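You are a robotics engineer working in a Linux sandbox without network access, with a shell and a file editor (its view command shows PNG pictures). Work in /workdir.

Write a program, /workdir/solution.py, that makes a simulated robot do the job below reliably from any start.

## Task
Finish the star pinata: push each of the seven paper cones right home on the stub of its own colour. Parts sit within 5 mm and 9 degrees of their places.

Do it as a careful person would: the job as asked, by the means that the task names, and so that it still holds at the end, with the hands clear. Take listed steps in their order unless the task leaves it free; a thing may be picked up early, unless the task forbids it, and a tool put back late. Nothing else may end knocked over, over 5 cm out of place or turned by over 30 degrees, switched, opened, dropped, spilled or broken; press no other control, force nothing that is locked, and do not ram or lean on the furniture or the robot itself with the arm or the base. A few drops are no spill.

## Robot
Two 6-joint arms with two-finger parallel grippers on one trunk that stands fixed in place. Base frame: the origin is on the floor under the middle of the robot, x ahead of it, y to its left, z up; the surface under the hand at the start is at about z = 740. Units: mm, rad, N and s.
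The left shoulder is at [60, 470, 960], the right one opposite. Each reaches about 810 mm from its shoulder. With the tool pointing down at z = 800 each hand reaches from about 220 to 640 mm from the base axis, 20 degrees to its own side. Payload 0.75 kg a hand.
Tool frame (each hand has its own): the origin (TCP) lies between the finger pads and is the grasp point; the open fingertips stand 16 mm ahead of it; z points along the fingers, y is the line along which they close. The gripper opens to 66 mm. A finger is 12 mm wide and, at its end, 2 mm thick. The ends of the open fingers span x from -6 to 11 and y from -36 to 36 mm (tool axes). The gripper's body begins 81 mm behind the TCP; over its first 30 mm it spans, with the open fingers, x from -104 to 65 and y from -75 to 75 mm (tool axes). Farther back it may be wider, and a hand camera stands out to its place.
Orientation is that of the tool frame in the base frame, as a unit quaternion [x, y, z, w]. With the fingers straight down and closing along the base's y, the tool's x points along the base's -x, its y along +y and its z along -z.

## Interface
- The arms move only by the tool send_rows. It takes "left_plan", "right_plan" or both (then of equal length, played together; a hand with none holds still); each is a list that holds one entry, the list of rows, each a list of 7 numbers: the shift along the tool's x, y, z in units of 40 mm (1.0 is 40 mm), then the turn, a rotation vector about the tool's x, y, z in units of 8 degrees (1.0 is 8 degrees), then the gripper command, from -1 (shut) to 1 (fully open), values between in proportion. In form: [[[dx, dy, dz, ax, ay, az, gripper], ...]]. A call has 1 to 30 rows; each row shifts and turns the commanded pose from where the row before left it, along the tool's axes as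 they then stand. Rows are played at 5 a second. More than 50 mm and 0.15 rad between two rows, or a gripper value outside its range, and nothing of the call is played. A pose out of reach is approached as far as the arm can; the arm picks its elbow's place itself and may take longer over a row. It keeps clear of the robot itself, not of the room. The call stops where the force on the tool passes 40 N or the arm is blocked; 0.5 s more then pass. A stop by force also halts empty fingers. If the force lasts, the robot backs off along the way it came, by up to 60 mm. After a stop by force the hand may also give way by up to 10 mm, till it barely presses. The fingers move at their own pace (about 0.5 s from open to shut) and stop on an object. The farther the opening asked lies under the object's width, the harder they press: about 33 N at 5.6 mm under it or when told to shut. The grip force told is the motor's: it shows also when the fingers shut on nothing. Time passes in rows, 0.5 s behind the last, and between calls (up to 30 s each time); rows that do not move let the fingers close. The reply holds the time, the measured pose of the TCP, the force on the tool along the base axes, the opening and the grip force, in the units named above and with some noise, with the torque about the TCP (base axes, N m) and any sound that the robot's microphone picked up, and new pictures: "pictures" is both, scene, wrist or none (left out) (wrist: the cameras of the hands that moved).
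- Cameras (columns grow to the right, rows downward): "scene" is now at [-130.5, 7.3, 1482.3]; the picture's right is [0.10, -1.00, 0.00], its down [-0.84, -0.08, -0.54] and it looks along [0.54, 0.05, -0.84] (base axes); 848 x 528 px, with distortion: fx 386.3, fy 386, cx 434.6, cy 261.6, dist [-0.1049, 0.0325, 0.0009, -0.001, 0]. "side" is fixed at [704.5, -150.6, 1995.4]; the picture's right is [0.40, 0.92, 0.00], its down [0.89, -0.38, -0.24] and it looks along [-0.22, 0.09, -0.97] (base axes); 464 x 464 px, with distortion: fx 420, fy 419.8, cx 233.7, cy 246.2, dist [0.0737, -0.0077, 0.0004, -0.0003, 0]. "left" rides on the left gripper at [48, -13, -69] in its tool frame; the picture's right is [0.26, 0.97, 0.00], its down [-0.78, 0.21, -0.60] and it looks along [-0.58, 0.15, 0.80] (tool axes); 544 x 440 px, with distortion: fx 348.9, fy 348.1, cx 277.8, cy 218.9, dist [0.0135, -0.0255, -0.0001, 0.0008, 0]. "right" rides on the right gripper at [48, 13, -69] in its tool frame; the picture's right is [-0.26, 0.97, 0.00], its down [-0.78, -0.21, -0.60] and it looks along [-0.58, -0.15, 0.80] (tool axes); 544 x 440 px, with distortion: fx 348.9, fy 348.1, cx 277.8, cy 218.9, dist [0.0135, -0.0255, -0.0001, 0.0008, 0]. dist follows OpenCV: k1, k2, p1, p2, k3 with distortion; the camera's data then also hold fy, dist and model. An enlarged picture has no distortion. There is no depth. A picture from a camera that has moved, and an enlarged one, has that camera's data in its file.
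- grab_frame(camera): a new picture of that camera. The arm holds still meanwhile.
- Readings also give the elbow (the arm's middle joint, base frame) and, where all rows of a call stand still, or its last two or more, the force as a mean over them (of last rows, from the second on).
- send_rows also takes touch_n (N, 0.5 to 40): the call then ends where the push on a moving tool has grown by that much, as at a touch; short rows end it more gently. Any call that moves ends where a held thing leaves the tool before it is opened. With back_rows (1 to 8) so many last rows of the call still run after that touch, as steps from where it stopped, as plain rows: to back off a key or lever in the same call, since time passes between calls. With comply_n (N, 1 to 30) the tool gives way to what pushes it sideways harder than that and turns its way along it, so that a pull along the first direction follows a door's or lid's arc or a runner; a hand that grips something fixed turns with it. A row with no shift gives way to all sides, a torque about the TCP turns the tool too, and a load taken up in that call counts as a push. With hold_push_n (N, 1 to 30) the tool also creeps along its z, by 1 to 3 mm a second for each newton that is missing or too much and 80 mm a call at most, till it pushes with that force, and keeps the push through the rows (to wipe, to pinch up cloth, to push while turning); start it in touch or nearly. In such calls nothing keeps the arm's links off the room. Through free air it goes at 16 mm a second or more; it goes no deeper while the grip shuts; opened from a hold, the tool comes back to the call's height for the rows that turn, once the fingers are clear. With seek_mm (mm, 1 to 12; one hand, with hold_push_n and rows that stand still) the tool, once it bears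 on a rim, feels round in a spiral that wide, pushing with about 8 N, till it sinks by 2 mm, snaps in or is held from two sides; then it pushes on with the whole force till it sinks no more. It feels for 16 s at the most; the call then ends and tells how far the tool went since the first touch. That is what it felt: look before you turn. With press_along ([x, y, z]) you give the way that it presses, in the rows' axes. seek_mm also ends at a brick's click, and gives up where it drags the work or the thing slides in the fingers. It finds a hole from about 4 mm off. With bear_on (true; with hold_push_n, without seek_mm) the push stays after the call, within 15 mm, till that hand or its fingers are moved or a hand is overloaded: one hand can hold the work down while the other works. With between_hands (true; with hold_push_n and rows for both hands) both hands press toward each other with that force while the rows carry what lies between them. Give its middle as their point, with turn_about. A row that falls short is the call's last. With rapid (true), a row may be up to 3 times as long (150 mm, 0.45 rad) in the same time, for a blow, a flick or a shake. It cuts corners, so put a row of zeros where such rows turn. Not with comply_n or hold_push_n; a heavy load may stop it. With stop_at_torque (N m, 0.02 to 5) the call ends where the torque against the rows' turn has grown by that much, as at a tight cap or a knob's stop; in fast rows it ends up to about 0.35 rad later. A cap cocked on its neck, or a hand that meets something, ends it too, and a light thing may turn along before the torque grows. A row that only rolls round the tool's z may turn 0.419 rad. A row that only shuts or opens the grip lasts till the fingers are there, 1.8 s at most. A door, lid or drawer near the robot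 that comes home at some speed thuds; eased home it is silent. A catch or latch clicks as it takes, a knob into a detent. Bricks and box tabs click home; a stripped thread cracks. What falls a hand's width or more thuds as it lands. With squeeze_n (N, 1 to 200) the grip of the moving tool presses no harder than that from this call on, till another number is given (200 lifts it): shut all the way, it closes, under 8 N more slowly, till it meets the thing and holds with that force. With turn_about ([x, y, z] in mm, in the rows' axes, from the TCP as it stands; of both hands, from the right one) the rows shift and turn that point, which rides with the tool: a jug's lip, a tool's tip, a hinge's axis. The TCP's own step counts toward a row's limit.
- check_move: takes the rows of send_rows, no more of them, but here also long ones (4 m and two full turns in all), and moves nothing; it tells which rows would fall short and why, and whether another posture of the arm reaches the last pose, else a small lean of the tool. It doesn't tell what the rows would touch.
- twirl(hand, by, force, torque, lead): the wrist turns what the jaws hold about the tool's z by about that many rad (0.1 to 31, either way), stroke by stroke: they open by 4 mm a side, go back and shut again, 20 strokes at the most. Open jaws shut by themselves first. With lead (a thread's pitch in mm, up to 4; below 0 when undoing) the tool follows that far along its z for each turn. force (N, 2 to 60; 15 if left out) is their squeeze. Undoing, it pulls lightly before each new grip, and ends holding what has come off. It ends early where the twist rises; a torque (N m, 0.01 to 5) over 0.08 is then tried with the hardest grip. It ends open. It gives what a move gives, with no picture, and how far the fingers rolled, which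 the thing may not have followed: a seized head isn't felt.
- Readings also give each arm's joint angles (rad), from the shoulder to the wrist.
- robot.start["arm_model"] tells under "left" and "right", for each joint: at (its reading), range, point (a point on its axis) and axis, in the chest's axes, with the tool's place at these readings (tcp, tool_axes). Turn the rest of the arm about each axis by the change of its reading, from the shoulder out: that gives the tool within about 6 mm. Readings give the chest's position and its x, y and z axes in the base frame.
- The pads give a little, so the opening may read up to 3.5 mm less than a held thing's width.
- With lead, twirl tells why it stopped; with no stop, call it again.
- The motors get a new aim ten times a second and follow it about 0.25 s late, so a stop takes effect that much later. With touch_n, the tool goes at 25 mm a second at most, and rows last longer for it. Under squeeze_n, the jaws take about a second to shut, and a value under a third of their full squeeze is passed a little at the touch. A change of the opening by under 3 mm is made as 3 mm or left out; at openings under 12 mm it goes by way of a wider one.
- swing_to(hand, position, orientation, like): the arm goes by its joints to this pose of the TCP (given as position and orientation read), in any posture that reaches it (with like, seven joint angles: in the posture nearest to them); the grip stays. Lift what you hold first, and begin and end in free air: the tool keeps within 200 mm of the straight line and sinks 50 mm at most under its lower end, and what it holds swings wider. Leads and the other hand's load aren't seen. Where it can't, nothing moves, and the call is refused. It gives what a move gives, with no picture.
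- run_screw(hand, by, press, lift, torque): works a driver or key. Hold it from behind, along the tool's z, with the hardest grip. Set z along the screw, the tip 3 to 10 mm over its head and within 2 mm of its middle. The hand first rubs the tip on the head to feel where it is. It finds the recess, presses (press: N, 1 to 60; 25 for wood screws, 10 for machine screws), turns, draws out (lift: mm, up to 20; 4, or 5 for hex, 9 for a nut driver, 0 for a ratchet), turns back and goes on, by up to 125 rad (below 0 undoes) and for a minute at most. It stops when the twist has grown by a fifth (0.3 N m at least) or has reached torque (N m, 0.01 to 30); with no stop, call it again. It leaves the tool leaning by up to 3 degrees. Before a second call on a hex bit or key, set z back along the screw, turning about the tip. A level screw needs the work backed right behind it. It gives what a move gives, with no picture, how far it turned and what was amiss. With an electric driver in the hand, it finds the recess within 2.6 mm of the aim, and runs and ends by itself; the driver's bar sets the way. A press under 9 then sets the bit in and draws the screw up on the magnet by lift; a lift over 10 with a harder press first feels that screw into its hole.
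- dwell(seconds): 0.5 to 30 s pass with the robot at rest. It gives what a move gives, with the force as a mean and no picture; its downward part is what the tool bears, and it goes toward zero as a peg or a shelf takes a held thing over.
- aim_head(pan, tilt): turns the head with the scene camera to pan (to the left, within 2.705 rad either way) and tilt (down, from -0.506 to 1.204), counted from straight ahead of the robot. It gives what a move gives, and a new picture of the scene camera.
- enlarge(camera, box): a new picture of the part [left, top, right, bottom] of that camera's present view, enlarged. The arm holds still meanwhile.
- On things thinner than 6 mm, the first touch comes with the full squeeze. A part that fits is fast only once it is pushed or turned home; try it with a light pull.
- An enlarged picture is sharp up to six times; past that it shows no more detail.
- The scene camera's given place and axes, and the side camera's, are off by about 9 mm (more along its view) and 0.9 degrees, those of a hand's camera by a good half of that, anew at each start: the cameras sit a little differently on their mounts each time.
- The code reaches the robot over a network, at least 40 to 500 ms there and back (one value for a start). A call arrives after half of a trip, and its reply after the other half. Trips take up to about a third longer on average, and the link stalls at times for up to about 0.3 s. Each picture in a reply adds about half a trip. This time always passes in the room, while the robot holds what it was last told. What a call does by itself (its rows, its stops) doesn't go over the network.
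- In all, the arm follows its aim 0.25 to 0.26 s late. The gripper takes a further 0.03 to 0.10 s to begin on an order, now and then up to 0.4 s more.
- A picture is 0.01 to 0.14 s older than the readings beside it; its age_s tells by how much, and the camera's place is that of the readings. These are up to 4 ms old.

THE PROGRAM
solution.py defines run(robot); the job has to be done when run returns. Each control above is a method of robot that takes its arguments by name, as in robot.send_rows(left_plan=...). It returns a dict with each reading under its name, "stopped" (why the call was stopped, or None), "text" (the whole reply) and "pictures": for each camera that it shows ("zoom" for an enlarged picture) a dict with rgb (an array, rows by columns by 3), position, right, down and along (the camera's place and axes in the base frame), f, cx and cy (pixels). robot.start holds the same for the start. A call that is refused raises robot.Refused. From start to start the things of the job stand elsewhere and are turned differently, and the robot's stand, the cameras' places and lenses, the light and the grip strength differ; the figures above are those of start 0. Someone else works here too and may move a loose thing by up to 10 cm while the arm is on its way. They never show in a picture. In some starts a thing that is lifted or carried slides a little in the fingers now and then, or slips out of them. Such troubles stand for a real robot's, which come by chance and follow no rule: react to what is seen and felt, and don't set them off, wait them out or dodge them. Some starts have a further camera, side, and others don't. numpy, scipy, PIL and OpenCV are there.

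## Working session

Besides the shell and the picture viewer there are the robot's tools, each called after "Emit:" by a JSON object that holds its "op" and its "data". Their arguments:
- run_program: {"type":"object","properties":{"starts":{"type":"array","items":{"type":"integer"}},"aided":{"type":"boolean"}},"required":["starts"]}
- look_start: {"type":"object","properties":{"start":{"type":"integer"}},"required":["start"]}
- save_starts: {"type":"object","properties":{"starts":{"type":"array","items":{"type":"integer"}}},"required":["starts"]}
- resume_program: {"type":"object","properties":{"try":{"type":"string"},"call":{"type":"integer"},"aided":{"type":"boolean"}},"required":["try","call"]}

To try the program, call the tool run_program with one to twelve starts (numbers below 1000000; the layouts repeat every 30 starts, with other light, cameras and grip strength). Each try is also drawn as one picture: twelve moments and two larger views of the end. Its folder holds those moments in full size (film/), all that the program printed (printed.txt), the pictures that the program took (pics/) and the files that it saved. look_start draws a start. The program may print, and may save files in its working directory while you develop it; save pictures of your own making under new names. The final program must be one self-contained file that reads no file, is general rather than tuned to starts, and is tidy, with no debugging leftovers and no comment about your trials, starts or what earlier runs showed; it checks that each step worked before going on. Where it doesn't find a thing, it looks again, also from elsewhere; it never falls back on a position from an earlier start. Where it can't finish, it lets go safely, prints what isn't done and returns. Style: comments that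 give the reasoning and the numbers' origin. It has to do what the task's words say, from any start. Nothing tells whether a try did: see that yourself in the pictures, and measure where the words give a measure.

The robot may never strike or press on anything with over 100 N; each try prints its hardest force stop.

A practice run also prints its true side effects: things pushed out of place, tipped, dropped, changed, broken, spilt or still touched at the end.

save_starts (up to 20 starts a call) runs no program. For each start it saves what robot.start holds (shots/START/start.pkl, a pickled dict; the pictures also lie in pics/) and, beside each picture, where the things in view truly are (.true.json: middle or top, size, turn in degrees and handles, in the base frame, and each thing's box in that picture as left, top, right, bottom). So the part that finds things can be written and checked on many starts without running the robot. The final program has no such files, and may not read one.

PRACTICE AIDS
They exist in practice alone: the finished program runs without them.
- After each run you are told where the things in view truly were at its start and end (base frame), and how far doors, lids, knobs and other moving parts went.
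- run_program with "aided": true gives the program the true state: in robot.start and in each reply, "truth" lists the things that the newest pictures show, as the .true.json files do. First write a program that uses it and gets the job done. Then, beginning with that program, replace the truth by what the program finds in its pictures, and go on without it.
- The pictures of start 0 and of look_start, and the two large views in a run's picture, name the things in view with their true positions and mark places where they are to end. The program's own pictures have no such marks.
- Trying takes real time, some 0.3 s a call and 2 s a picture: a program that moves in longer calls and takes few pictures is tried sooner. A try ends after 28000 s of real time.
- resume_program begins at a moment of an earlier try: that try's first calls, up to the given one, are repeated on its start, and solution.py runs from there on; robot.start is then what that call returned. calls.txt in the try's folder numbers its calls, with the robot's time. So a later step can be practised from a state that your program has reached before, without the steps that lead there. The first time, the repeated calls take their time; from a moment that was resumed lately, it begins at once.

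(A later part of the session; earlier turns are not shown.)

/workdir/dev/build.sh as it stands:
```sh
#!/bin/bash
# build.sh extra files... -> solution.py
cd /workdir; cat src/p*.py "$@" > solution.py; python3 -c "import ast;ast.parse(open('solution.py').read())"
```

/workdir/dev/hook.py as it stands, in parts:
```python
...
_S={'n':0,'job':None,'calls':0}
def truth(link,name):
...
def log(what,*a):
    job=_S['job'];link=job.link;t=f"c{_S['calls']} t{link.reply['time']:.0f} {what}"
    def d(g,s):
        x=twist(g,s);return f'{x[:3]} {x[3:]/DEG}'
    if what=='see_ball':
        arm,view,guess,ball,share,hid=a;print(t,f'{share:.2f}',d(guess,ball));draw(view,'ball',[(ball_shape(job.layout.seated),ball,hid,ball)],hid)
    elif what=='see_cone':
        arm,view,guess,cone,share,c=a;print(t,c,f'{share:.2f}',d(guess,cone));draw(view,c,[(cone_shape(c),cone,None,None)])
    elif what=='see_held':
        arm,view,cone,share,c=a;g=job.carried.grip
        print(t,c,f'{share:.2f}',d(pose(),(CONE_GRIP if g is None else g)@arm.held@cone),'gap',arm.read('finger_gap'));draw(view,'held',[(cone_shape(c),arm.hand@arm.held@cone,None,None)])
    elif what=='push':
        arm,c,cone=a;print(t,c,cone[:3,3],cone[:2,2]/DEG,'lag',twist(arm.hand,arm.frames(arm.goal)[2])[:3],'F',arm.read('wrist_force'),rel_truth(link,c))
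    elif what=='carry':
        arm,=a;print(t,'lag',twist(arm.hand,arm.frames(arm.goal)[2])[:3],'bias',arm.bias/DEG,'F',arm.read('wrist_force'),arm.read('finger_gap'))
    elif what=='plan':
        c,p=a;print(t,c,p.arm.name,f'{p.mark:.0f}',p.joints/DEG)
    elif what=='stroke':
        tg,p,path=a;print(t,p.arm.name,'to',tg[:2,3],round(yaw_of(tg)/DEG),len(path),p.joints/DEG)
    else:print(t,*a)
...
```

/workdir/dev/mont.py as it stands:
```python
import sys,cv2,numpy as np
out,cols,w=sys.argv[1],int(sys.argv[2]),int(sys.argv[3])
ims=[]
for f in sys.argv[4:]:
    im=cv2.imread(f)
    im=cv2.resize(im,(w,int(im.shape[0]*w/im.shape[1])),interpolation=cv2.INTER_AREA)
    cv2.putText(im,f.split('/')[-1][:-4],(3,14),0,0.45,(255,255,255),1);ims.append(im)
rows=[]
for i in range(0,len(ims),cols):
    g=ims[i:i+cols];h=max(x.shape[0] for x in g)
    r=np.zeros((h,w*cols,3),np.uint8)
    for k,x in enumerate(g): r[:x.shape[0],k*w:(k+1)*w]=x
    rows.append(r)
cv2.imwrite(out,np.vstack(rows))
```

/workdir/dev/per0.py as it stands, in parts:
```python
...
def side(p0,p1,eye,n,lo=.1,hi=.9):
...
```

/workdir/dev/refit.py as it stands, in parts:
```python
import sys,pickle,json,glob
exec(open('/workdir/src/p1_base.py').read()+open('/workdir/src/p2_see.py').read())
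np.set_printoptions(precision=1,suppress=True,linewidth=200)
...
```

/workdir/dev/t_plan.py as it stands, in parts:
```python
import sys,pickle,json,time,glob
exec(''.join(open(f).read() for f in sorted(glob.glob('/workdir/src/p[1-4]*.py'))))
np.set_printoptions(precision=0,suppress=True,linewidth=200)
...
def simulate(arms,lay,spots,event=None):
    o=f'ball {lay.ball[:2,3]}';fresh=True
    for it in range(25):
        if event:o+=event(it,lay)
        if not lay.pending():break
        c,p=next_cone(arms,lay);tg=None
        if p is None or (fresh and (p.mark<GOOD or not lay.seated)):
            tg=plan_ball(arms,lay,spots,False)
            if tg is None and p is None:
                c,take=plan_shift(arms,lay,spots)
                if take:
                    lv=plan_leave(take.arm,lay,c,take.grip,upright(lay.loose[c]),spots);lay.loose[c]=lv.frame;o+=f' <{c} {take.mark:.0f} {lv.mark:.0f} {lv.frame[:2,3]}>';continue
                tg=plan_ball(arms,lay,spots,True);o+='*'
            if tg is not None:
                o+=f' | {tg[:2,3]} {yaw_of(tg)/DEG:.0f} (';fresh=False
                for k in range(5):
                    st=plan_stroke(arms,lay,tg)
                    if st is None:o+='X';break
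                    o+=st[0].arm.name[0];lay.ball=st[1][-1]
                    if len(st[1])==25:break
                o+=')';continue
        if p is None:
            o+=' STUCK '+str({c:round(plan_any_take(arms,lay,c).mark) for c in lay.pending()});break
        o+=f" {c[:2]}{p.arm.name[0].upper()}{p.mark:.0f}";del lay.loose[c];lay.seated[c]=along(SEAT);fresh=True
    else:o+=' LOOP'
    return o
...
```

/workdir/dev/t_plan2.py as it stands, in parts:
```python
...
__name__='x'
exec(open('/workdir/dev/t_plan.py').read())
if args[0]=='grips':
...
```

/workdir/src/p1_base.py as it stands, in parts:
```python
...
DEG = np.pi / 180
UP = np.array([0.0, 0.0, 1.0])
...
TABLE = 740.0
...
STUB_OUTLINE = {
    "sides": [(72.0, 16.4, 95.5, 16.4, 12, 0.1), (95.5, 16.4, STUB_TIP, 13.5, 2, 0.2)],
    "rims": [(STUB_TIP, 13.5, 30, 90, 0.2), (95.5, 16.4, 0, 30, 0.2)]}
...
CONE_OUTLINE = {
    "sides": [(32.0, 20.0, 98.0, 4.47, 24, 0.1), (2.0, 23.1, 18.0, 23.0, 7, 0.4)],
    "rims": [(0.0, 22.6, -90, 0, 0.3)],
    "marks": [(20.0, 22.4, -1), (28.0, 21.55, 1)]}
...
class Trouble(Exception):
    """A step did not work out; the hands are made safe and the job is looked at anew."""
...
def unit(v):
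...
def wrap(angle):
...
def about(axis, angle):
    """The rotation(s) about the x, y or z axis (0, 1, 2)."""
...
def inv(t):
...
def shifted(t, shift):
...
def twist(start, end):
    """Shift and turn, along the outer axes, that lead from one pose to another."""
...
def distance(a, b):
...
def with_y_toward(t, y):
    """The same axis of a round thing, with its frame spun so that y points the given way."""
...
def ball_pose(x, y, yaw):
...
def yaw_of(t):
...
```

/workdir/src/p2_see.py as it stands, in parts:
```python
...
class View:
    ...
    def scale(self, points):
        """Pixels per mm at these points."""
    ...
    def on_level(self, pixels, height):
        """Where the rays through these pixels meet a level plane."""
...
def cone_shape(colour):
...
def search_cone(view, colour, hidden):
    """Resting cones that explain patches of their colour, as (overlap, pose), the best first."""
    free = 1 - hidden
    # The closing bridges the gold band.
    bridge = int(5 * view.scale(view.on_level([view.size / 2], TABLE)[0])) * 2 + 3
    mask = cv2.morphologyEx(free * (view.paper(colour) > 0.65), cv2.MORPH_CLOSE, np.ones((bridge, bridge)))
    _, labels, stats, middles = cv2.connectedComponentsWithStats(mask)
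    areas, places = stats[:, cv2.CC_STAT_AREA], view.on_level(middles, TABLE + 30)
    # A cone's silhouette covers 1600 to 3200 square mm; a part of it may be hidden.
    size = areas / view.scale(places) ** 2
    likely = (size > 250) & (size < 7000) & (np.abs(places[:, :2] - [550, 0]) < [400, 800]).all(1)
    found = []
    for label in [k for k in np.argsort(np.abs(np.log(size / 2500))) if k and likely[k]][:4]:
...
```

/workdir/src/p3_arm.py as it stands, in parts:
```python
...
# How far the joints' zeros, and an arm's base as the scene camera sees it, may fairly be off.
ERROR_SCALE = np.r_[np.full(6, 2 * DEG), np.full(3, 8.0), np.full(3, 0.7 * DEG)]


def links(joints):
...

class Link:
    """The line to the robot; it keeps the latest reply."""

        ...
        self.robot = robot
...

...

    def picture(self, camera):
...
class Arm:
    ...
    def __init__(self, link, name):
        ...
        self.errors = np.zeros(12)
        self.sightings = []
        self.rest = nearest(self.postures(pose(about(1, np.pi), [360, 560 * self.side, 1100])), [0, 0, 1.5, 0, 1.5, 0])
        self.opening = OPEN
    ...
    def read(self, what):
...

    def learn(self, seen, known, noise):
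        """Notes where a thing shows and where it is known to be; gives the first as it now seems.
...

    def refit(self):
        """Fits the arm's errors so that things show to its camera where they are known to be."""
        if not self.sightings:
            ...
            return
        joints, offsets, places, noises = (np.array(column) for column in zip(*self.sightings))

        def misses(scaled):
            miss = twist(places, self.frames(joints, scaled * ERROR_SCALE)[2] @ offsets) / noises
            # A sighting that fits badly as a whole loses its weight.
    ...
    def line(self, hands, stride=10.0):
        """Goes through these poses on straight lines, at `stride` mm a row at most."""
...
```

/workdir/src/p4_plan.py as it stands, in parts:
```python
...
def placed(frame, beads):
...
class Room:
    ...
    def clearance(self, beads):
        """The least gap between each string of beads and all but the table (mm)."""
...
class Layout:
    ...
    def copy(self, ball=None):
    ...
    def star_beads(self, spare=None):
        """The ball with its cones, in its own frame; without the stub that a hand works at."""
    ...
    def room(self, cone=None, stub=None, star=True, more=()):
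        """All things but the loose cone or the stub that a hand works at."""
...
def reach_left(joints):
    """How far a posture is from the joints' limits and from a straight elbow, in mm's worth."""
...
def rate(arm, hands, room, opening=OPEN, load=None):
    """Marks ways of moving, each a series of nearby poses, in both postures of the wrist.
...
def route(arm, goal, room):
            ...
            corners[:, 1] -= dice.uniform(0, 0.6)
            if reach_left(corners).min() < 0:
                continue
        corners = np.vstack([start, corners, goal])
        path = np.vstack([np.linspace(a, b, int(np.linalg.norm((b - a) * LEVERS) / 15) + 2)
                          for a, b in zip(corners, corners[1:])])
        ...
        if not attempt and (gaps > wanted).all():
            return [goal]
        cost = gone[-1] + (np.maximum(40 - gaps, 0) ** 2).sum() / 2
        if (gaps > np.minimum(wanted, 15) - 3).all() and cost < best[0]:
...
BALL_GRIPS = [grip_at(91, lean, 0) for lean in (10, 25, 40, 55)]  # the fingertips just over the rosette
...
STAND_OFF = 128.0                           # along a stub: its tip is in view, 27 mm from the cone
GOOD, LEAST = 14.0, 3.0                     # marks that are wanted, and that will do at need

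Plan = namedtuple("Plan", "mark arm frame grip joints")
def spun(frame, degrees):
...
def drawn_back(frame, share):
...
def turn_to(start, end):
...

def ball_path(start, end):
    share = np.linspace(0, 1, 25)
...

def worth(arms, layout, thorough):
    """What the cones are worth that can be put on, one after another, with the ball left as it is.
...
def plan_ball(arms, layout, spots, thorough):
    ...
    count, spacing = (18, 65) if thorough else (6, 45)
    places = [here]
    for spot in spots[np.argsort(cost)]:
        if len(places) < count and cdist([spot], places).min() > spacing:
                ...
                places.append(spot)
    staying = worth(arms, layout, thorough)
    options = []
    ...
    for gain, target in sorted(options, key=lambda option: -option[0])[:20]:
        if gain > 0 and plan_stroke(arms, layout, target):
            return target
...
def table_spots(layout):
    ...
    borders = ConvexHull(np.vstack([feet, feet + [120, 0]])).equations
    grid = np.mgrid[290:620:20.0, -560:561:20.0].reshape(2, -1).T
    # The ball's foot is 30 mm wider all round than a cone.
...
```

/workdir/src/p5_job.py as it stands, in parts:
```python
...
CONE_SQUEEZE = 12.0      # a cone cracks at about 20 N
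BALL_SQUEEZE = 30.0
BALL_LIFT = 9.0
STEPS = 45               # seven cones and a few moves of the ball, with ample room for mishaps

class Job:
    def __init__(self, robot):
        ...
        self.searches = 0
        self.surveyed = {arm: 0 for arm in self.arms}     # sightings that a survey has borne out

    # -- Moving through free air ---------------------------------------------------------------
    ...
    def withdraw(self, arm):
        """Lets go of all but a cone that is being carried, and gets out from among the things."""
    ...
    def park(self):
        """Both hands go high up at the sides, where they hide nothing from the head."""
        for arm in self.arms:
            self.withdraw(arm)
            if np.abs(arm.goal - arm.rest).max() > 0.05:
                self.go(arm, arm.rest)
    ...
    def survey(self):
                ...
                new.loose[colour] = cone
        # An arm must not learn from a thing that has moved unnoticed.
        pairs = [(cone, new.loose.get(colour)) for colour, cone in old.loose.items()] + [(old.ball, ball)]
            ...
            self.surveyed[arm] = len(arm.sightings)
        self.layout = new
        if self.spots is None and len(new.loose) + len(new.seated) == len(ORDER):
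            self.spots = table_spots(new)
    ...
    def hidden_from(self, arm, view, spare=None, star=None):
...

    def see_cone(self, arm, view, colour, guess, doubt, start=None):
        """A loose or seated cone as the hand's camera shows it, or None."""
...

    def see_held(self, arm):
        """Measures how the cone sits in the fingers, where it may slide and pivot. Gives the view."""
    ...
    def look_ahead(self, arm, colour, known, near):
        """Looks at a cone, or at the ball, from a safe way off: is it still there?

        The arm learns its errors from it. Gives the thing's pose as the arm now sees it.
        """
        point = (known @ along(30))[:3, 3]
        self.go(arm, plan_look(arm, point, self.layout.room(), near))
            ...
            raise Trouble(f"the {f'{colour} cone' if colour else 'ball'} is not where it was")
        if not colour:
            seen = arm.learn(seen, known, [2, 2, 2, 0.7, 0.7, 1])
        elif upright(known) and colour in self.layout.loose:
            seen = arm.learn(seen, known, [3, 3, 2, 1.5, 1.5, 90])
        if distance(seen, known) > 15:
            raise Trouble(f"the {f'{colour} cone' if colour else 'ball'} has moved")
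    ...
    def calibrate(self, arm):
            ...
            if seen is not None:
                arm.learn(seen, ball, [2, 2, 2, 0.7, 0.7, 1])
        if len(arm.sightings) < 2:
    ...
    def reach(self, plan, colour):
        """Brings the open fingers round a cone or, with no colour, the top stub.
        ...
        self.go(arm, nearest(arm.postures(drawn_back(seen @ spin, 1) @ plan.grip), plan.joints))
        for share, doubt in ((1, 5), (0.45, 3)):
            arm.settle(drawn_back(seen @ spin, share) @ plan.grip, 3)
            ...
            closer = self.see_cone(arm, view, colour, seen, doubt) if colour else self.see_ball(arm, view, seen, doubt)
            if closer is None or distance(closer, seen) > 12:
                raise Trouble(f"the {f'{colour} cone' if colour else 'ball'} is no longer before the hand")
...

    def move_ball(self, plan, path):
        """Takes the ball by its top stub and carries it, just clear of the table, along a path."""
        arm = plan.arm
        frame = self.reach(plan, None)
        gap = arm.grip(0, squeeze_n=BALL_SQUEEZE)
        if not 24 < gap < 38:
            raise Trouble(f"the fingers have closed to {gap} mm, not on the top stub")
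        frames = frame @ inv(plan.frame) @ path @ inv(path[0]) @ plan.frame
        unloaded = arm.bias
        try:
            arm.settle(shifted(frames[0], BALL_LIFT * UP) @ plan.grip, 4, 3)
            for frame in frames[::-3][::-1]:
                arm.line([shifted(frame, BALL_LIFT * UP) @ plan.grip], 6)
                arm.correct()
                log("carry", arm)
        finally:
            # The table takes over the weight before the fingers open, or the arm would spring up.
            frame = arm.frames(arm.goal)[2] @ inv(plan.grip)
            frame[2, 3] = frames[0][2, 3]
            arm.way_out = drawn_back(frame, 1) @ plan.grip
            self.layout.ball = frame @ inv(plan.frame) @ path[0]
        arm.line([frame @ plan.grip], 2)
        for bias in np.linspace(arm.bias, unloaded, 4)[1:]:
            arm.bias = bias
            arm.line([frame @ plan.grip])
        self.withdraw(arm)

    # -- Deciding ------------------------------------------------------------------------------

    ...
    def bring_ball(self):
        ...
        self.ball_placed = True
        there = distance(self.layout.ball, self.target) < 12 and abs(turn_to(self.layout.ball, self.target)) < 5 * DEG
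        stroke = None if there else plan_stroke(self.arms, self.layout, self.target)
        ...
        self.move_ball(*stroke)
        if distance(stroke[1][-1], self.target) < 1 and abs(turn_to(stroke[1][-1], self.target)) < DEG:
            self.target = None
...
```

View /tmp/m.jpg

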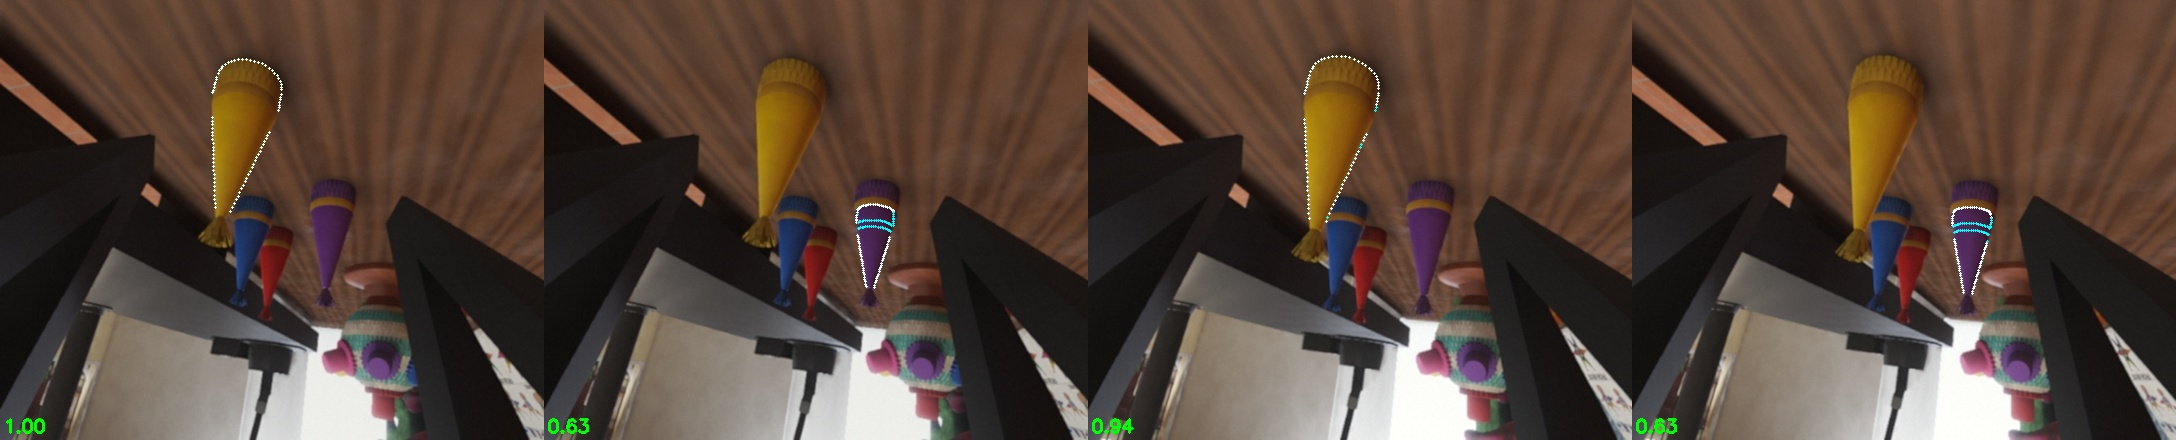

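```bash
cd /workdir && cat > dev/ed.py <<'E'
def sub(f,a,b):
    f='/workdir/src/'+f;s=open(f).read();assert s.count(a)==1,(f,s.count(a),a);open(f,'w').write(s.replace(a,b))
def cut(f,a,z,b):
    "replace from a up to (not including) z"
    f='/workdir/src/'+f;s=open(f).read();assert s.count(a)==1,(f,s.count(a),a);i=s.index(a);j=s.index(z,i+1) if z else len(s);open(f,'w').write(s[:i]+b+s[j:])
P1,P2,P3,P4,P5='p1_base.py','p2_see.py','p3_arm.py','p4_plan.py','p5_job.py'
E
cat > /tmp/e.py <<'E'
exec(open('/workdir/dev/ed.py').read())
sub(P2,'''    bridge = int(5 * view.scale(view.on_level([view.size / 2], TABLE)[0])) * 2 + 3
''','''    scale = view.scale(view.on_level(view.size * [[0.5, 0.25], [0.5, 0.75]], TABLE)).max()
    bridge = int(5 * scale) * 2 + 3
''')
cut(P3,'    def learn(self','    def refit(self','''    def learn(self, seen, known):
        """Notes where the ball shows and where it is known to be; gives the first as it now seems."""
        offset = inv(self.hand) @ seen
        self.sightings.append((self.joints, offset, known))
        self.refit()
        return self.hand @ offset

    def review(self, stayed):
        """Keeps the latest sightings only if a survey has found the ball still in its place."""
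        if not stayed and self.borne_out < len(self.sightings):
            del self.sightings[self.borne_out:]
            self.refit()
        self.borne_out = len(self.sightings)

''')
sub(P3,"        self.sightings = []\n","        self.sightings, self.borne_out = [], 0\n")
sub(P3,'so that things show to its camera where they are known to be','so that the ball shows to its camera where it is known to be')
sub(P3,'joints, offsets, places, noises = (','joints, offsets, places = (')
sub(P3,'@ offsets) / noises','@ offsets) / SIGHTING_NOISE')
sub(P3,'''np.full(3, 0.7 * DEG)]
''','''np.full(3, 0.7 * DEG)]
SIGHTING_NOISE = np.array([2, 2, 2, 0.7 * DEG, 0.7 * DEG, DEG])
''')
sub(P3,'''class Link:''','''def past_straight_wrist(corners):
    """Adds corners so that nothing rolls while the wrist bends over to its other side.

    The robot is told poses only, and from those of a straight wrist it cannot tell the roll.
    """
    out = [corners[0]]
    for start, end in zip(corners, corners[1:]):
        if start[4] * end[4] < 0:
            for bend in 0.3 * np.sign([start[4], end[4]]):
                shares = (np.array([bend, bend, bend, 0, bend, 0]) - start[4]) / (end[4] - start[4])
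                out.append(start + shares.clip(0, 1) * (end - start))
                out[-1][4] = bend
        out.append(end)
    return np.array(out)


class Link:''')
sub(P4,'''            if reach_left(corners).min() < 0:
                continue
        corners = np.vstack([start, corners, goal])
''','''            if reach_left(corners).min() < 0 or np.abs(corners[:, 4]).min() < 0.25:
                continue
        corners = past_straight_wrist([start, *corners, goal] if attempt else [start, goal])
''')
sub(P4,'''            return [goal]
''','''            return list(corners[1:])
''')
cut(P4,'def ball_path(','def worth(','''def ball_there(ball, target):
    return distance(ball, target) < 12 and abs(turn_to(ball, target)) < 5 * DEG


def plan_stroke(arms, layout, spots, target):
    """The grip on the top stub that brings the ball nearest to a target, or None.

    The ball is too heavy to be lifted, so it is slid and then turned. It slides upright only
    along the line on which the fingers close; any other way it pivots between them and tips.
    Gives the plan and the ball's poses on the way.
    """
    ball, around = layout.ball, layout.room(star=False)
    frames = spun(ball, np.arange(0, 360, 10))
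    way = (target - ball)[:2, 3] * (distance(ball, target) > 12)
    closing = np.arctan2(frames[:, 1, 1], frames[:, 0, 1])
    headings = closing + np.clip(wrap(2 * (np.arctan2(*way[::-1]) - closing)) / 2, -10 * DEG, 10 * DEG)
    lines = about(2, headings)[:, None, :2, 0]
    slid, turned = np.clip(np.linspace(0, 2, 25) - [[0], [1]], 0, 1)
    places = ball[:2, 3] + lines * (lines @ way)[..., None] * slid[:, None]
    yaws = yaw_of(ball) + turned * turn_to(ball, target)
    paths = ball_pose(places[..., 0], places[..., 1], yaws)
    gaps = around.clearance(placed(paths, layout.star_beads()))
    on_table = cdist(places.reshape(-1, 2), np.vstack([spots, ball[:2, 3]])).min(1) < 25
    free = (gaps > min(GOOD, gaps[0, 0] - 1)) & on_table.reshape(gaps.shape)
    left = np.linalg.norm(places - target[:2, 3], axis=-1) + 30 * np.abs(yaws - yaws[-1])

    carried = paths @ (inv(ball) @ frames)[:, None]
    ways = np.concatenate([drawn_back(frames, 1)[:, None], drawn_back(frames, 0.5)[:, None], carried], 1)
    best = (left[0, 0] - 2, None)
    for arm, grip in product(arms, BALL_GRIPS):
        joints, marks = rate(arm, ways @ grip, around)
        # Wherever the stroke ends, the hand has to be able to draw back.
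        leaving = rate(arm, drawn_back(carried, 1) @ grip, around)[1]
        marks[..., 2:] = np.minimum(marks[..., 2:], leaving) * free
        marks = np.minimum.accumulate(marks, -1)[..., 2:]
        costs = np.where(marks > 8, left + np.maximum(30 - marks, 0) / 20, np.inf)
        wrist, spin, end = np.unravel_index(np.argmin(costs), costs.shape)
        if costs[wrist, spin, end] < best[0]:
            plan = Plan(marks[wrist, spin, end], arm, frames[spin], grip, joints[wrist, spin, 0])
            best = (costs[wrist, spin, end], (plan, paths[spin, :end + 1]))
    return best[1]


def arrives(arms, layout, spots, target):
    """Whether four strokes bring the ball to a target."""
    for _ in range(4):
        stroke = plan_stroke(arms, layout, spots, target)
        if stroke is None:
            break
        layout = layout.copy(stroke[1][-1])
        if ball_there(layout.ball, target):
            break
    return ball_there(layout.ball, target)


''')
cut(P4,'    places = [here]\n','    staying =','''    places, tried = [here], [here]
    for spot in spots[np.argsort(cost)]:
        if len(places) < count and len(tried) < 3 * count and cdist([spot], tried).min() > spacing:
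            target = ball_pose(*spot, yaw_of(layout.ball))
            if around.clearance(placed(target, layout.star_beads())) > GOOD + 4:
                tried.append(spot)
                if arrives(arms, layout, spots, target):
                    places.append(spot)
''')
sub(P4,'if gain > 0 and plan_stroke(arms, layout, target):','if gain > 0 and not ball_there(layout.ball, target) and arrives(arms, layout, spots, target):')
sub(P4,'np.mgrid[290:620:20.0,','np.mgrid[290:700:20.0,')
E
python3 /tmp/e.py && python3 - <<'E'
s=open('/workdir/dev/t_plan.py').read()
s=s.replace("st=plan_stroke(arms,lay,tg)","st=plan_stroke(arms,lay,spots,tg)").replace("if len(st[1])==25:break","if ball_there(lay.ball,tg):break")
open('/workdir/dev/t_plan.py','w').write(s)
E
export OMP_NUM_THREADS=1 OPENBLAS_NUM_THREADS=1; (python3 dev/t_plan.py $(seq 0 2 29) > /tmp/a.txt &) ; timeout 560 python3 dev/t_plan.py $(seq 1 2 29) > /tmp/b.txt; sleep 5; sort -n /tmp/a.txt /tmp/b.txt
```

```text
0 ball [594.  38.] | [410. -60.] -30 (lr) yeL22 grR23 orR25 piR25 puL24 | [410. -60.] 15 (l) blL19 reL28 10s
1 ball [ 519. -100.] | [370.   0.] -30 (rl) yeL25 grR23 orR25 piR25 puL23 blL19 reL27 8s
2 ball [504.  33.] | [390.   0.] -30 (l) yeL25 grR23 orR25 piR25 puL23 blL19 reL28 7s
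3 ball [407.  12.] | [407.  12.] -30 (l) yeL25 grR21 orR19 piR25 puL23 blL19 reL28 8s
4 ball [448. -98.] | [448. -98.] -60 (r) yeL27 grR25 piR25 orR25 puL25 | [448. -98.] 0 (r) blL19 reL25 8s
5 ball [ 522. -178.] | [ 390. -100.] -45 (r) yeL25 grR23 orR25 piR25 puL25 | [ 390. -100.] 30 (r) blL9 reL24 10s
6 ball [497. -11.] | [490. -60.] -45 (l) yeL25 piR25 grR23 orR25 puL25 | [490. -60.] 0 (r) blL19 reL28 8s
7 ball [389.  -3.] | [389.  -3.] -30 (l) yeL29 grR23 orR25 piR25 puL23 blL19 reL26 8s
8 ball [490.  16.] | [390. -60.] -30 (l) yeL25 grR23 orR19 piR25 puL23 blL17 reL26 6s
9 ball [ 419. -162.] | [ 419. -162.] -60 (r) yeL24 grR25 orR21 piR25 puL23 | [ 410. -100.] -15 (r) blL19 reL24 10s
10 ball [ 542. -119.] | [410. -80.] -30 (rr) yeL25 grR23 orR25 piR25 puL25 | [410. -80.] 30 (r) blL19 reL28 9s
11 ball [532. -91.] | [ 470. -100.] -60 (rr) yeL28 grR25 orR25 piR25 puL24 | [510. -60.] 0 (lr) blL6 reL21 8s
12 ball [ 532. -101.] | [350. -60.] -30 (r) yeL25 grR22 orR25 piR25 puL23 blL19 reL28 8s
13 ball [500. -42.] | [410. -40.] -30 (r) yeL25 grR23 orR25 piR25 puL23 blL17 reL26 8s
14 ball [ 477. -239.] | [ 390. -100.] -45 (r) yeL25 grR25 orR25 piR25 puL25 | [430.  80.] 150 (lll) blR10 reR20 11s
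15 ball [472. -76.] | [430. -40.] -30 (rl) yeL16 grR23 orR22 piR25 puL23 | [430. -40.] 45 (l) blL19 reL27 9s
16 ball [ 442. -130.] | [410. -80.] -30 (r) yeL25 grR23 orR25 piR25 puL22 | [410. -80.] 15 (l) blL19 reL17 9s
17 ball [ 661. -105.] | [590. -40.] -135 (rr) yeL29 grR22 orR25 blR25 | [592. -38.] 120 (rr) piR25* | [ 450. -120.] 120 (l) <purple 6 12 [670. 120.]> | [450. -40.] 45 (rl) puL12 reL29 21s
18 ball [475. -48.] | [430.   0.] -30 (rl) yeL18 grR23 orR17 piR25 puL23 blL17 reL15 8s
19 ball [ 537. -116.] | [ 490. -100.] -45 (rr) yeL29 grR23 orR25 piR25 puL25 | [550.  40.] -165 (lll) blR19 reL26 10s
20 ball [ 538. -164.] | [410. -20.] -30 (rl) yeL25 grR23 orR24 piR25 puL20 blL17 | [470. -80.] -30 (r) reL26 9s
21 ball [328. -30.] | [328. -30.] -15 (l) yeL21 orR22 piR25 grR19 puL25 blL19 reL27 10s
22 ball [526. -68.] | [ 490. -120.] -60 (r) yeL25 grR25 orR20 piR25 puL17 | [450. -80.] 0 (r) blL19 reL26 8s
23 ball [541. -51.] | [430.   0.] -30 (rl) yeL29 grR23 orR17 piR25 puL23 | [530.  20.] 0 (l) blL19 reL30 8s
24 ball [417. -20.] | [417. -20.] -30 (rl) yeL25 grR23 orR22 piR24 puL16 blL17 reL24 7s
25 ball [ 452. -149.] | [450.   0.] -30 (rl) yeL25 grR23 piR25 puL23 | [450.   0.] 150 (ll) orR25 blL19 reL24 8s
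26 ball [548. -43.] | [370. -80.] -60 (rr) yeL25 grR25 orR20 piR25 puL25 | [490. -60.] 105 (lr) blR19 reL28 10s
27 ball [ 408. -135.] | [410. -80.] -30 (r) yeL25 grR16 orR24 piR25 puL25 | [410. -80.] 0 (l) blL19 reL27 11s
28 ball [402. -72.] | [370.   0.] -30 (r) yeL25 grR23 orR25 piR25 puL23 blL17 | [370. -60.] -45 (l) reL17 10s
29 ball [424. -21.] | [410. -80.] -30 (r) yeL25 grR23 orR25 piR25 puL25 | [410. -80.] 30 (r) blL19 reL26 9s
```

```bash
cd /workdir && cat > /tmp/e.py <<'E'
exec(open('/workdir/dev/ed.py').read())
sub(P5,"        self.surveyed = {arm: 0 for arm in self.arms}     # sightings that a survey has borne out\n","")
cut(P5,"        # An arm must not learn from a thing","        self.layout = new\n",'''        for arm in self.arms:
            arm.review(old.ball is None or distance(old.ball, ball) + 100 * abs(turn_to(old.ball, ball)) < 7)
''')
cut(P5,"    def see_cone(","    def see_held(",'''    def see_cone(self, arm, view, colour, guess, doubt):
        """A loose or seated cone as the hand's camera shows it, or None."""
        cone, share = fit_outline(view, cone_shape(colour), guess, [doubt] * 3 + [0.3 * doubt] * 3, 1.5 * doubt,
                                  self.hidden_from(arm, view, colour), self.layout.ball)
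        log("see_cone", arm, view, guess, cone, share, colour)
        return with_y_toward(cone, guess[:3, 1]) if share > 0.35 else None

''')
cut(P5,'''        """Looks at a cone, or at the ball, from a safe''',"        point = (known",'''        """Looks at a cone, or at the ball, from a safe way off: is it still there?

        Gives the thing's pose as the arm sees it.
        """
''')
cut(P5,'''        if not colour:
            seen = arm.learn''',"        if distance(seen, known) > 15",'''        if not colour:
            seen = arm.learn(seen, known)
''')
sub(P5,"arm.learn(seen, ball, [2, 2, 2, 0.7, 0.7, 1])","arm.learn(seen, ball)")
sub(P5,"for share, doubt in ((1, 5), (0.45, 3)):","for share, doubt in ((1, 7), (0.45, 3)):")
sub(P5,"distance(closer, seen) > 12:","distance(closer, seen) > 2 * doubt + 4:")
cut(P5,"    def move_ball(","    # -- Deciding",'''    def move_ball(self, plan, path):
        """Takes the ball by its top stub, and slides and turns it along a path."""
        arm = plan.arm
        frame = self.reach(plan, None)
        gap = arm.grip(0, squeeze_n=BALL_SQUEEZE)
        if not 24 < gap < 38:
            raise Trouble(f"the fingers have closed to {gap} mm, not on the top stub")
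        hands = frame @ inv(plan.frame) @ path @ inv(path[0]) @ plan.frame @ plan.grip
        slide, rest = np.split(shifted(hands, BALL_EASE * UP), [SLIDE_STEPS + 1])
        try:
            if distance(slide[0], slide[-1]) > 1:
                # The soft arm has to be led ahead of the ball, and is then eased back to it.
                arm.line(slide, 6)
                log("carry", arm)
                way = unit((slide[-1] - slide[0])[:3, 3])
                lag = np.clip((slide[-1] - arm.hand)[:3, 3] @ way, 0, 30)
                arm.line([shifted(slide[-1], lag * way), slide[-1]], 4)
                log("carry", arm)
            arm.line([slide[-1], *rest, hands[-1]], 6)
            log("carry", arm)
        finally:
            reached = int(np.argmin(np.linalg.norm(twist(hands, arm.hand) * [1, 1, 1, 100, 100, 100], axis=1)))
            self.layout.ball = path[reached]
            arm.way_out = drawn_back(arm.hand @ inv(plan.grip), 1) @ plan.grip
        self.withdraw(arm)

''')
sub(P5,"BALL_SQUEEZE = 30.0\nBALL_LIFT = 9.0\n","BALL_SQUEEZE = 200.0     # all that the gripper has\nBALL_EASE = 8.0          # aimed this much higher, the hand takes a third of the ball's 13 N\n")
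cut(P5,"        there = distance(self.layout.ball","        if stroke is None:",'''        there = ball_there(self.layout.ball, self.target)
        stroke = None if there else plan_stroke(self.arms, self.layout, self.spots, self.target)
''')
sub(P5,"if distance(stroke[1][-1], self.target) < 1 and abs(turn_to(stroke[1][-1], self.target)) < DEG:","if ball_there(stroke[1][-1], self.target):")
sub(P4,"np.clip(np.linspace(0, 2, 25) - [[0], [1]], 0, 1)","np.clip(np.linspace(0, 2, 2 * SLIDE_STEPS + 1) - [[0], [1]], 0, 1)")
sub(P4,"GOOD, LEAST =","SLIDE_STEPS = 12                            # a ball's path has so many for the slide, then for the turn\nGOOD, LEAST =")
E
python3 /tmp/e.py && cat >> dev/hook.py <<'E'
import pickle as _pk
_fit=fit_outline
_S['fits']=[]
def fit_outline(view,shape,guess,doubt,search,hidden=None,ball=None,start=None):
    out=_fit(view,shape,guess,doubt,search,hidden,ball,start)
    import sys
    _S['fits'].append(dict(call=_S['calls'],who=sys._getframe(1).f_code.co_name,camera=view.camera,focal=view.focal,middle=view.middle,dist=view.dist,size=view.size,
        shape=[(f,c,'cone' if o is CONE_OUTLINE else 'stub' if o is STUB_OUTLINE else 'ros') for f,c,o in shape],guess=guess,doubt=doubt,search=search,
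        hidden=None if hidden is None else cv2.imencode('.png',hidden)[1],ball=ball,start=start,out=out,key=float(view.rgb[::7,::7].sum(dtype=np.float64))))
    return out
_run=run
class _Abort(Exception):pass
_tinit=Trouble.__init__
def _ti(self,*a):
    _tinit(self,*a);_S['troubles']=_S.get('troubles',0)+1
    if _S['troubles']>MAXT:raise _Abort(a)
Trouble.__init__=_ti
MAXT=7
def run(robot):
    _S.update(troubles=0,fits=[]);t0=_time.time()
    try:_run(robot)
    except _Abort as e:print('ABORT',e)
    finally:
        _pk.dump(_S['fits'],open('fits.pkl','wb'));print('real',round(_time.time()-t0),'calls',_S['calls'])
E
sed -i "s/^    _refit(self);print.*/    _refit(self)\n    if len(self.sightings) in (3,6,9):print('      errors',self.name,len(self.sightings),self.errors[:6]\/DEG,self.errors[6:9],self.errors[9:]\/DEG)/" dev/hook.py
python3 - <<'E'
s=open('/workdir/dev/hook.py').read()
s=s.replace("""arm,=a;print(t,'lag',twist(arm.hand,arm.frames(arm.goal)[2])[:3],'bias',arm.bias/DEG,'F',arm.read('wrist_force'),arm.read('finger_gap'))""",
"""arm,=a;x=twist(arm.hand,arm.frames(arm.goal)[2]);tb=None
        if 'truth' in link.reply:link.picture(arm.name);tb=truth(link,'pinata ball')
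        print(t,'lag',x[:3],x[3:]/DEG,'F',arm.read('wrist_force'),arm.read('finger_gap'),(tb[0]['centre'],tb[0]['yaw'],tb[0]['tilt']) if tb else '')""")
open('/workdir/dev/hook.py','w').write(s)
E
dev/build.sh dev/hook.py
```

```text
(no output)
```

Emit:
{"op": "run_program", "data": {"starts": [2], "aided": true}}

```text
start 2: the program ran to its end; ended at 335 s after 221 calls; force stops 0; side effects: none; picture: runs/016_start2/film.png
truly, at the start (base frame, mm): pinata ball middle [504.0, 33.0, 849.0], turned 59.0 degrees; paper cone middle [476.0, -409.0, 801.0], turned 1.0 degrees; paper cone middle [572.0, 308.0, 801.0], turned 96.0 degrees; paper cone middle [323.0, -171.0, 801.0], turned 39.0 degrees; paper cone middle [576.0, -221.0, 801.0], turned 160.0 degrees; paper cone middle [389.0, 272.0, 801.0], turned -122.0 degrees; paper cone middle [703.0, 344.0, 801.0], turned -133.0 degrees; paper cone middle [460.0, 283.0, 801.0], turned -93.0 degrees; steamer lid middle [495.0, 825.0, 766.0], turned -90.0 degrees; steamer rack middle [385.0, 1020.0, 814.0], turned -90.0 degrees
truly, at the end (base frame, mm): pinata ball middle [373.0, -9.0, 849.0], turned 126.0 degrees; paper cone middle [476.0, -409.0, 801.0], turned 1.0 degrees; paper cone middle [252.0, -22.0, 905.0], turned 71.0 degrees; paper cone middle [323.0, -171.0, 801.0], turned 39.0 degrees; paper cone middle [576.0, -221.0, 801.0], turned 160.0 degrees; paper cone middle [389.0, 272.0, 801.0], turned -122.0 degrees; paper cone middle [703.0, 344.0, 801.0], turned -133.0 degrees; paper cone middle [460.0, 283.0, 801.0], turned -93.0 degrees
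[-1.4  0.   4.1][0.5 0.2] missing [] leaf [ 885. -191.]
    true ball [373.  -9.] -54 ye [2.5 0.3 1.2] 70
c159 t241 plan yellow left 25 [-77.9  19.4 101.7  41.   32.4  40.8]
c161 t252 see_cone yellow 0.90 [-4.1 11.8  9.5] [-0.3 -0.6 -0.9]
Trouble: the yellow cone has moved.
c164 t257 ball 0.8173228346456692
c170 t257 SURVEY ball [383.   -2.8] -53.7 loose gr(334,-165) or(587,-213) pi(489,-401) pu(710,353) bl(397,278) re(468,289) seated ye[-1.4  0.   4.1][0.7 0.2] missing [] leaf [ 885. -191.]
    true ball [373.  -9.] -54 ye [2.5 0.3 1.2] 70
c171 t257 plan yellow left 25 [-77.9  19.4 101.7  41.   32.4  40.8]
c173 t268 see_cone yellow 0.87 [-4.2 12.2  9.3] [-0.2 -0.6 -0.6]
Trouble: the yellow cone has moved.
c176 t274 ball 0.8173228346456692
c182 t274 SURVEY ball [382.9  -2.7] -53.7 loose gr(334,-165) or(587,-213) pi(490,-402) pu(710,353) bl(397,278) re(468,289) seated ye[-1.3  0.1  4.1][0.6 0.1] missing [] leaf [ 885. -191.]
    true ball [373.  -9.] -54 ye [2.5 0.3 1.2] 70
c183 t274 plan yellow left 25 [-77.9  19.4 101.7  41.   32.4  40.8]
c185 t285 see_cone yellow 0.86 [-4.2 12.   9.6] [-0.3 -0.5 -0.8]
Trouble: the yellow cone has moved.
c188 t290 ball 0.8188976377952756
c194 t290 SURVEY ball [382.9  -2.8] -53.8 loose gr(334,-165) or(587,-213) pi(489,-401) pu(710,353) bl(397,278) re(468,289) seated ye[-2.  -0.1  5.4][0.3 0.1] missing [] leaf [ 885. -191.]
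    true ball [373.  -9.] -54 ye [2.5 0.3 1.2] 70
c195 t290 plan yellow left 25 [-77.9  19.4 101.7  41.   32.4  40.8]
c197 t301 see_cone yellow 0.90 [-3.3 12.1  8.8] [-0.2 -1.  -0.7]
Trouble: the yellow cone has moved.
c200 t307 ball 0.8188976377952756
c206 t307 SURVEY ball [382.9  -2.8] -53.7 loose gr(334,-165) or(587,-213) pi(489,-401) pu(710,353) bl(397,278) re(468,289) seated ye[-1.4  0.1  4.1][0.7 0.1] missing [] leaf [ 885. -191.]
    true ball [373.  -9.] -54 ye [2.5 0.3 1.2] 70
c207 t307 plan yellow left 25 [-77.9  19.4 101.7  41.   32.4  40.8]
c209 t318 see_cone yellow 0.88 [-4.3 12.   9.4] [-0.2 -0.4 -0.7]
Trouble: the yellow cone has moved.
c212 t323 ball 0.8173228346456692
c218 t323 SURVEY ball [382.9  -2.8] -53.7 loose gr(334,-165) or(587,-213) pi(489,-401) pu(710,353) bl(397,278) re(468,289) seated ye[-1.4  0.   4.1][0.6 0.1] missing [] leaf [ 885. -191.]
    true ball [373.  -9.] -54 ye [2.5 0.3 1.2] 70
c219 t323 plan yellow left 25 [-77.9  19.4 101.7  41.   32.4  40.8]
c221 t334 see_cone yellow 0.88 [-4.2 11.7  9.4] [-0.1 -0.7 -0.6]
ABORT ('the yellow cone has moved',)
real 517 calls 221
```

```bash
cd /workdir && head -60 runs/016_start2/printed.txt; python3 dev/mont.py /tmp/m.jpg 5 400 $(ls runs/016_start2/v*.jpg | sed -n 7,31p)
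```

```text
c7 t10 ball 0.7633477633477633
c14 t10 SURVEY ball [512.5  40.3] -120.5 loose ye(580,315) gr(334,-165) or(587,-213) pi(489,-401) pu(710,353) bl(397,278) re(468,289) seated  missing [] leaf None
    true ball [504.  33.] -121 
c17 t21 see_ball 0.70 [ -6.1 -11.2   6.7] [-2.8  0.7  1.6]
c19 t26 see_ball 0.71 [-1.1  1.  -2. ] [0.1 0.1 0.3]
c21 t30 see_ball 0.68 [ 0.7 -0.9  1.5] [-0.7 -0.3  0.4]
      errors left 3 [-0.1  0.5 -0.2  2.6  0.8  0.7] [4.  1.  3.2] [-0.   0.2 -0. ]
c24 t34 ball 0.7691197691197691
c31 t34 SURVEY ball [512.5  40.3] -120.5 loose ye(580,315) gr(334,-165) or(587,-213) pi(490,-402) pu(710,353) bl(397,278) re(468,289) seated  missing [] leaf None
    true ball [504.  33.] -121 
c34 t46 see_ball 0.71 [ -2.  -14.7  -6.9] [-2.1 -1.1 -1.1]
c36 t50 see_ball 0.68 [-0.8 -1.  -2.5] [-0.6 -0.1 -0.7]
c38 t54 see_ball 0.74 [-0.5  0.1  0.4] [-0.1 -0.2 -0.4]
      errors right 3 [-0.2  0.3 -0.9  2.5 -0.4 -1.4] [ 7.1 -0.6 -0.1] [ 0.2  0.3 -0. ]
c41 t59 ball 0.7676767676767676
c48 t59 SURVEY ball [512.5  40.3] -120.5 loose ye(580,315) gr(334,-165) or(587,-213) pi(489,-401) pu(710,353) bl(397,278) re(468,289) seated  missing [] leaf None
    true ball [504.  33.] -121 
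c49 t59 stroke left to [390.   0.] -30 25 [-31.1  27.9  73.9 -38.9  54.3  63.9]
c51 t76 see_ball 0.72 [-0.6 -0.8  0.1] [-0.4 -0.   0.2]
c58 t84 see_ball 0.68 [ 0.5  0.1 -0.3] [ 0.  -0.1  0.1]
c62 t89 see_ball 0.65 [-0.5  0.2 -0.8] [0.1 0.  0.1]
c66 t100 carry lag [-19.2 -12.4   7.1] [-0.9  0.2 -2. ] F [10.7, -4.0, 0.2] 32.0 ([401.0, 7.0, 850.0], 61.0, 0)
c68 t103 carry lag [-0.8 -4.5  6.9] [-1.  -0.4 -0.2] F [-6.7, 8.6, -0.3] 32.0 ([382.0, 0.0, 850.0], 59.0, 0)
c71 t115 carry lag [ 2.7 -0.8  0.4] [-1.3 -0.3  1.4] F [-2.1, 0.8, 5.5] 28.9 ([371.0, -8.0, 849.0], 124.0, 0)
c78 t127 ball 0.7920792079207921
      errors left 3 [-0.1  0.5 -0.2  2.6  0.8  0.7] [4.  1.  3.2] [-0.   0.2 -0. ]
c85 t127 SURVEY ball [380.4  -1.4] -55.3 loose ye(580,315) gr(334,-165) or(587,-213) pi(489,-401) pu(710,353) bl(397,278) re(468,289) seated  missing [] leaf [ 885. -191.]
    true ball [371.  -8.] -56 
c86 t127 plan yellow left 25 [  5.2  45.7  85.5 -59.9  59.2 120. ]
c88 t139 see_cone yellow 0.99 [-1.7 -2.9 -0. ] [-0.7 -0.2 -0. ]
c92 t144 see_cone yellow 0.99 [-1.9  2.2 -0. ] [ 0.4  0.3 -0. ]
c94 t147 see_cone yellow 0.82 [-0.1 -0.1 -0.8] [ 0.4  0.4 -0. ]
c100 t158 see_held yellow 0.92 [0.2 0.7 0.8] [-0. -1. -0.] gap 42.5
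c102 t164 see_held yellow 0.85 [-0.1  0.5  0.8] [-0.2 -0.8 -0. ] gap 42.1
c102 t164 see_ball 0.85 [-0.4 -0.9  0.2] [ 0.2 -0.2  0. ]
c108 t176 see_held yellow 0.97 [0.  0.8 1. ] [ 1.3 -1.3  0. ] gap 42.1
c108 t176 see_ball 0.75 [-3.  -0.8 -1.4] [ 0.   0.  -0.2]
c112 t181 see_held yellow 0.90 [0.2 0.8 1. ] [ 1.4 -1.2  0. ] gap 42.1
c112 t181 see_ball 0.71 [0.1 0.1 0. ] [ 0.1  0.1 -0.1]
c115 t185 see_held yellow 0.80 [-0.1  0.8  1. ] [ 1.4 -0.8  0. ] gap 42.1
c115 t185 see_ball 0.68 [0.3 0.1 0.1] [-0.  -0.  -0.1]
c115 t185 push yellow [ 0.8  0.9 26.6] [ 0.6 -0.3] lag [ 2.1  1.2 -0.8] F [-1.5, 3.1, 0.6] true [-0.7 -0.1 28. ] 68
c117 t189 see_held yellow 0.59 [-0.8  0.8  4.3] [1.3 2.1 0. ] gap 42.9
c117 t189 see_ball 0.82 [-0.   0.2 -0.2] [ 0.  -0.   0.1]
c117 t189 push yellow [1.4 0.9 3.4] [ 3.2 -0.2] lag [ 4.8  2.  -0.6] F [-4.2, 4.6, 1.0] true [0.1 0.6 0.6] 68
c119 t191 see_held yellow 0.59 [-1.2  0.9  4.9] [ 0.9  2.7 -0. ] gap 42.5
c119 t191 see_ball 0.80 [ 0.5 -0.1 -0.4] [-0.   0.   0.4]
c119 t191 push yellow [2.3 1.3 3.7] [ 3.3 -0.3] lag [ 9.6  4.1 -1.6] F [-7.1, 6.5, 4.1] true [ 0.1 -0.5  0.7] 68
c121 t194 see_held yellow 0.59 [-2.4  0.7  4.9] [-0.1  2.2 -0. ] gap 42.1
c121 t194 see_ball 0.83 [ 1.2 -1.  -0.2] [0.  0.1 0.9]
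c121 t194 push yellow [2.3 1.1 2.9] [ 1.9 -0.4] lag [13.6  7.2 -2.7] F [-7.3, 6.1, 3.9] true [ 0.2 -0.6  0.9] 68
c128 t208 ball 0.8188976377952756
c134 t208 SURVEY ball [382.9  -2.8] -53.7 loose gr(334,-165) or(587,-213) pi(490,-402) pu(710,353) bl(397,278) re(468,289) seated ye[-1.5  0.   4.2][0.7 0.2] missing [] leaf [ 885. -191.]
    true ball [373.  -9.] -54 ye [2.5 0.3 1.2] 70
c135 t208 plan yellow left 25 [-77.9  19.4 101.7  41.   32.4  40.8]
c137 t219 see_cone yellow 0.86 [-4.2 11.8  9.5] [-0.3 -0.3 -0.8]
Trouble: the yellow cone has moved.
c140 t224 ball 0.8173228346456692
c146 t224 SURVEY ball [382.9  -2.7] -53.7 loose gr(334,-165) or(587,-213) pi(489,-401) pu(710,353) bl(397,278) re(468,289) seated ye[-1.5 -0.   4. ][0.7 0.2] missing [] leaf [ 885. -191.]
    true ball [373.  -9.] -54 ye [2.5 0.3 1.2] 70
```

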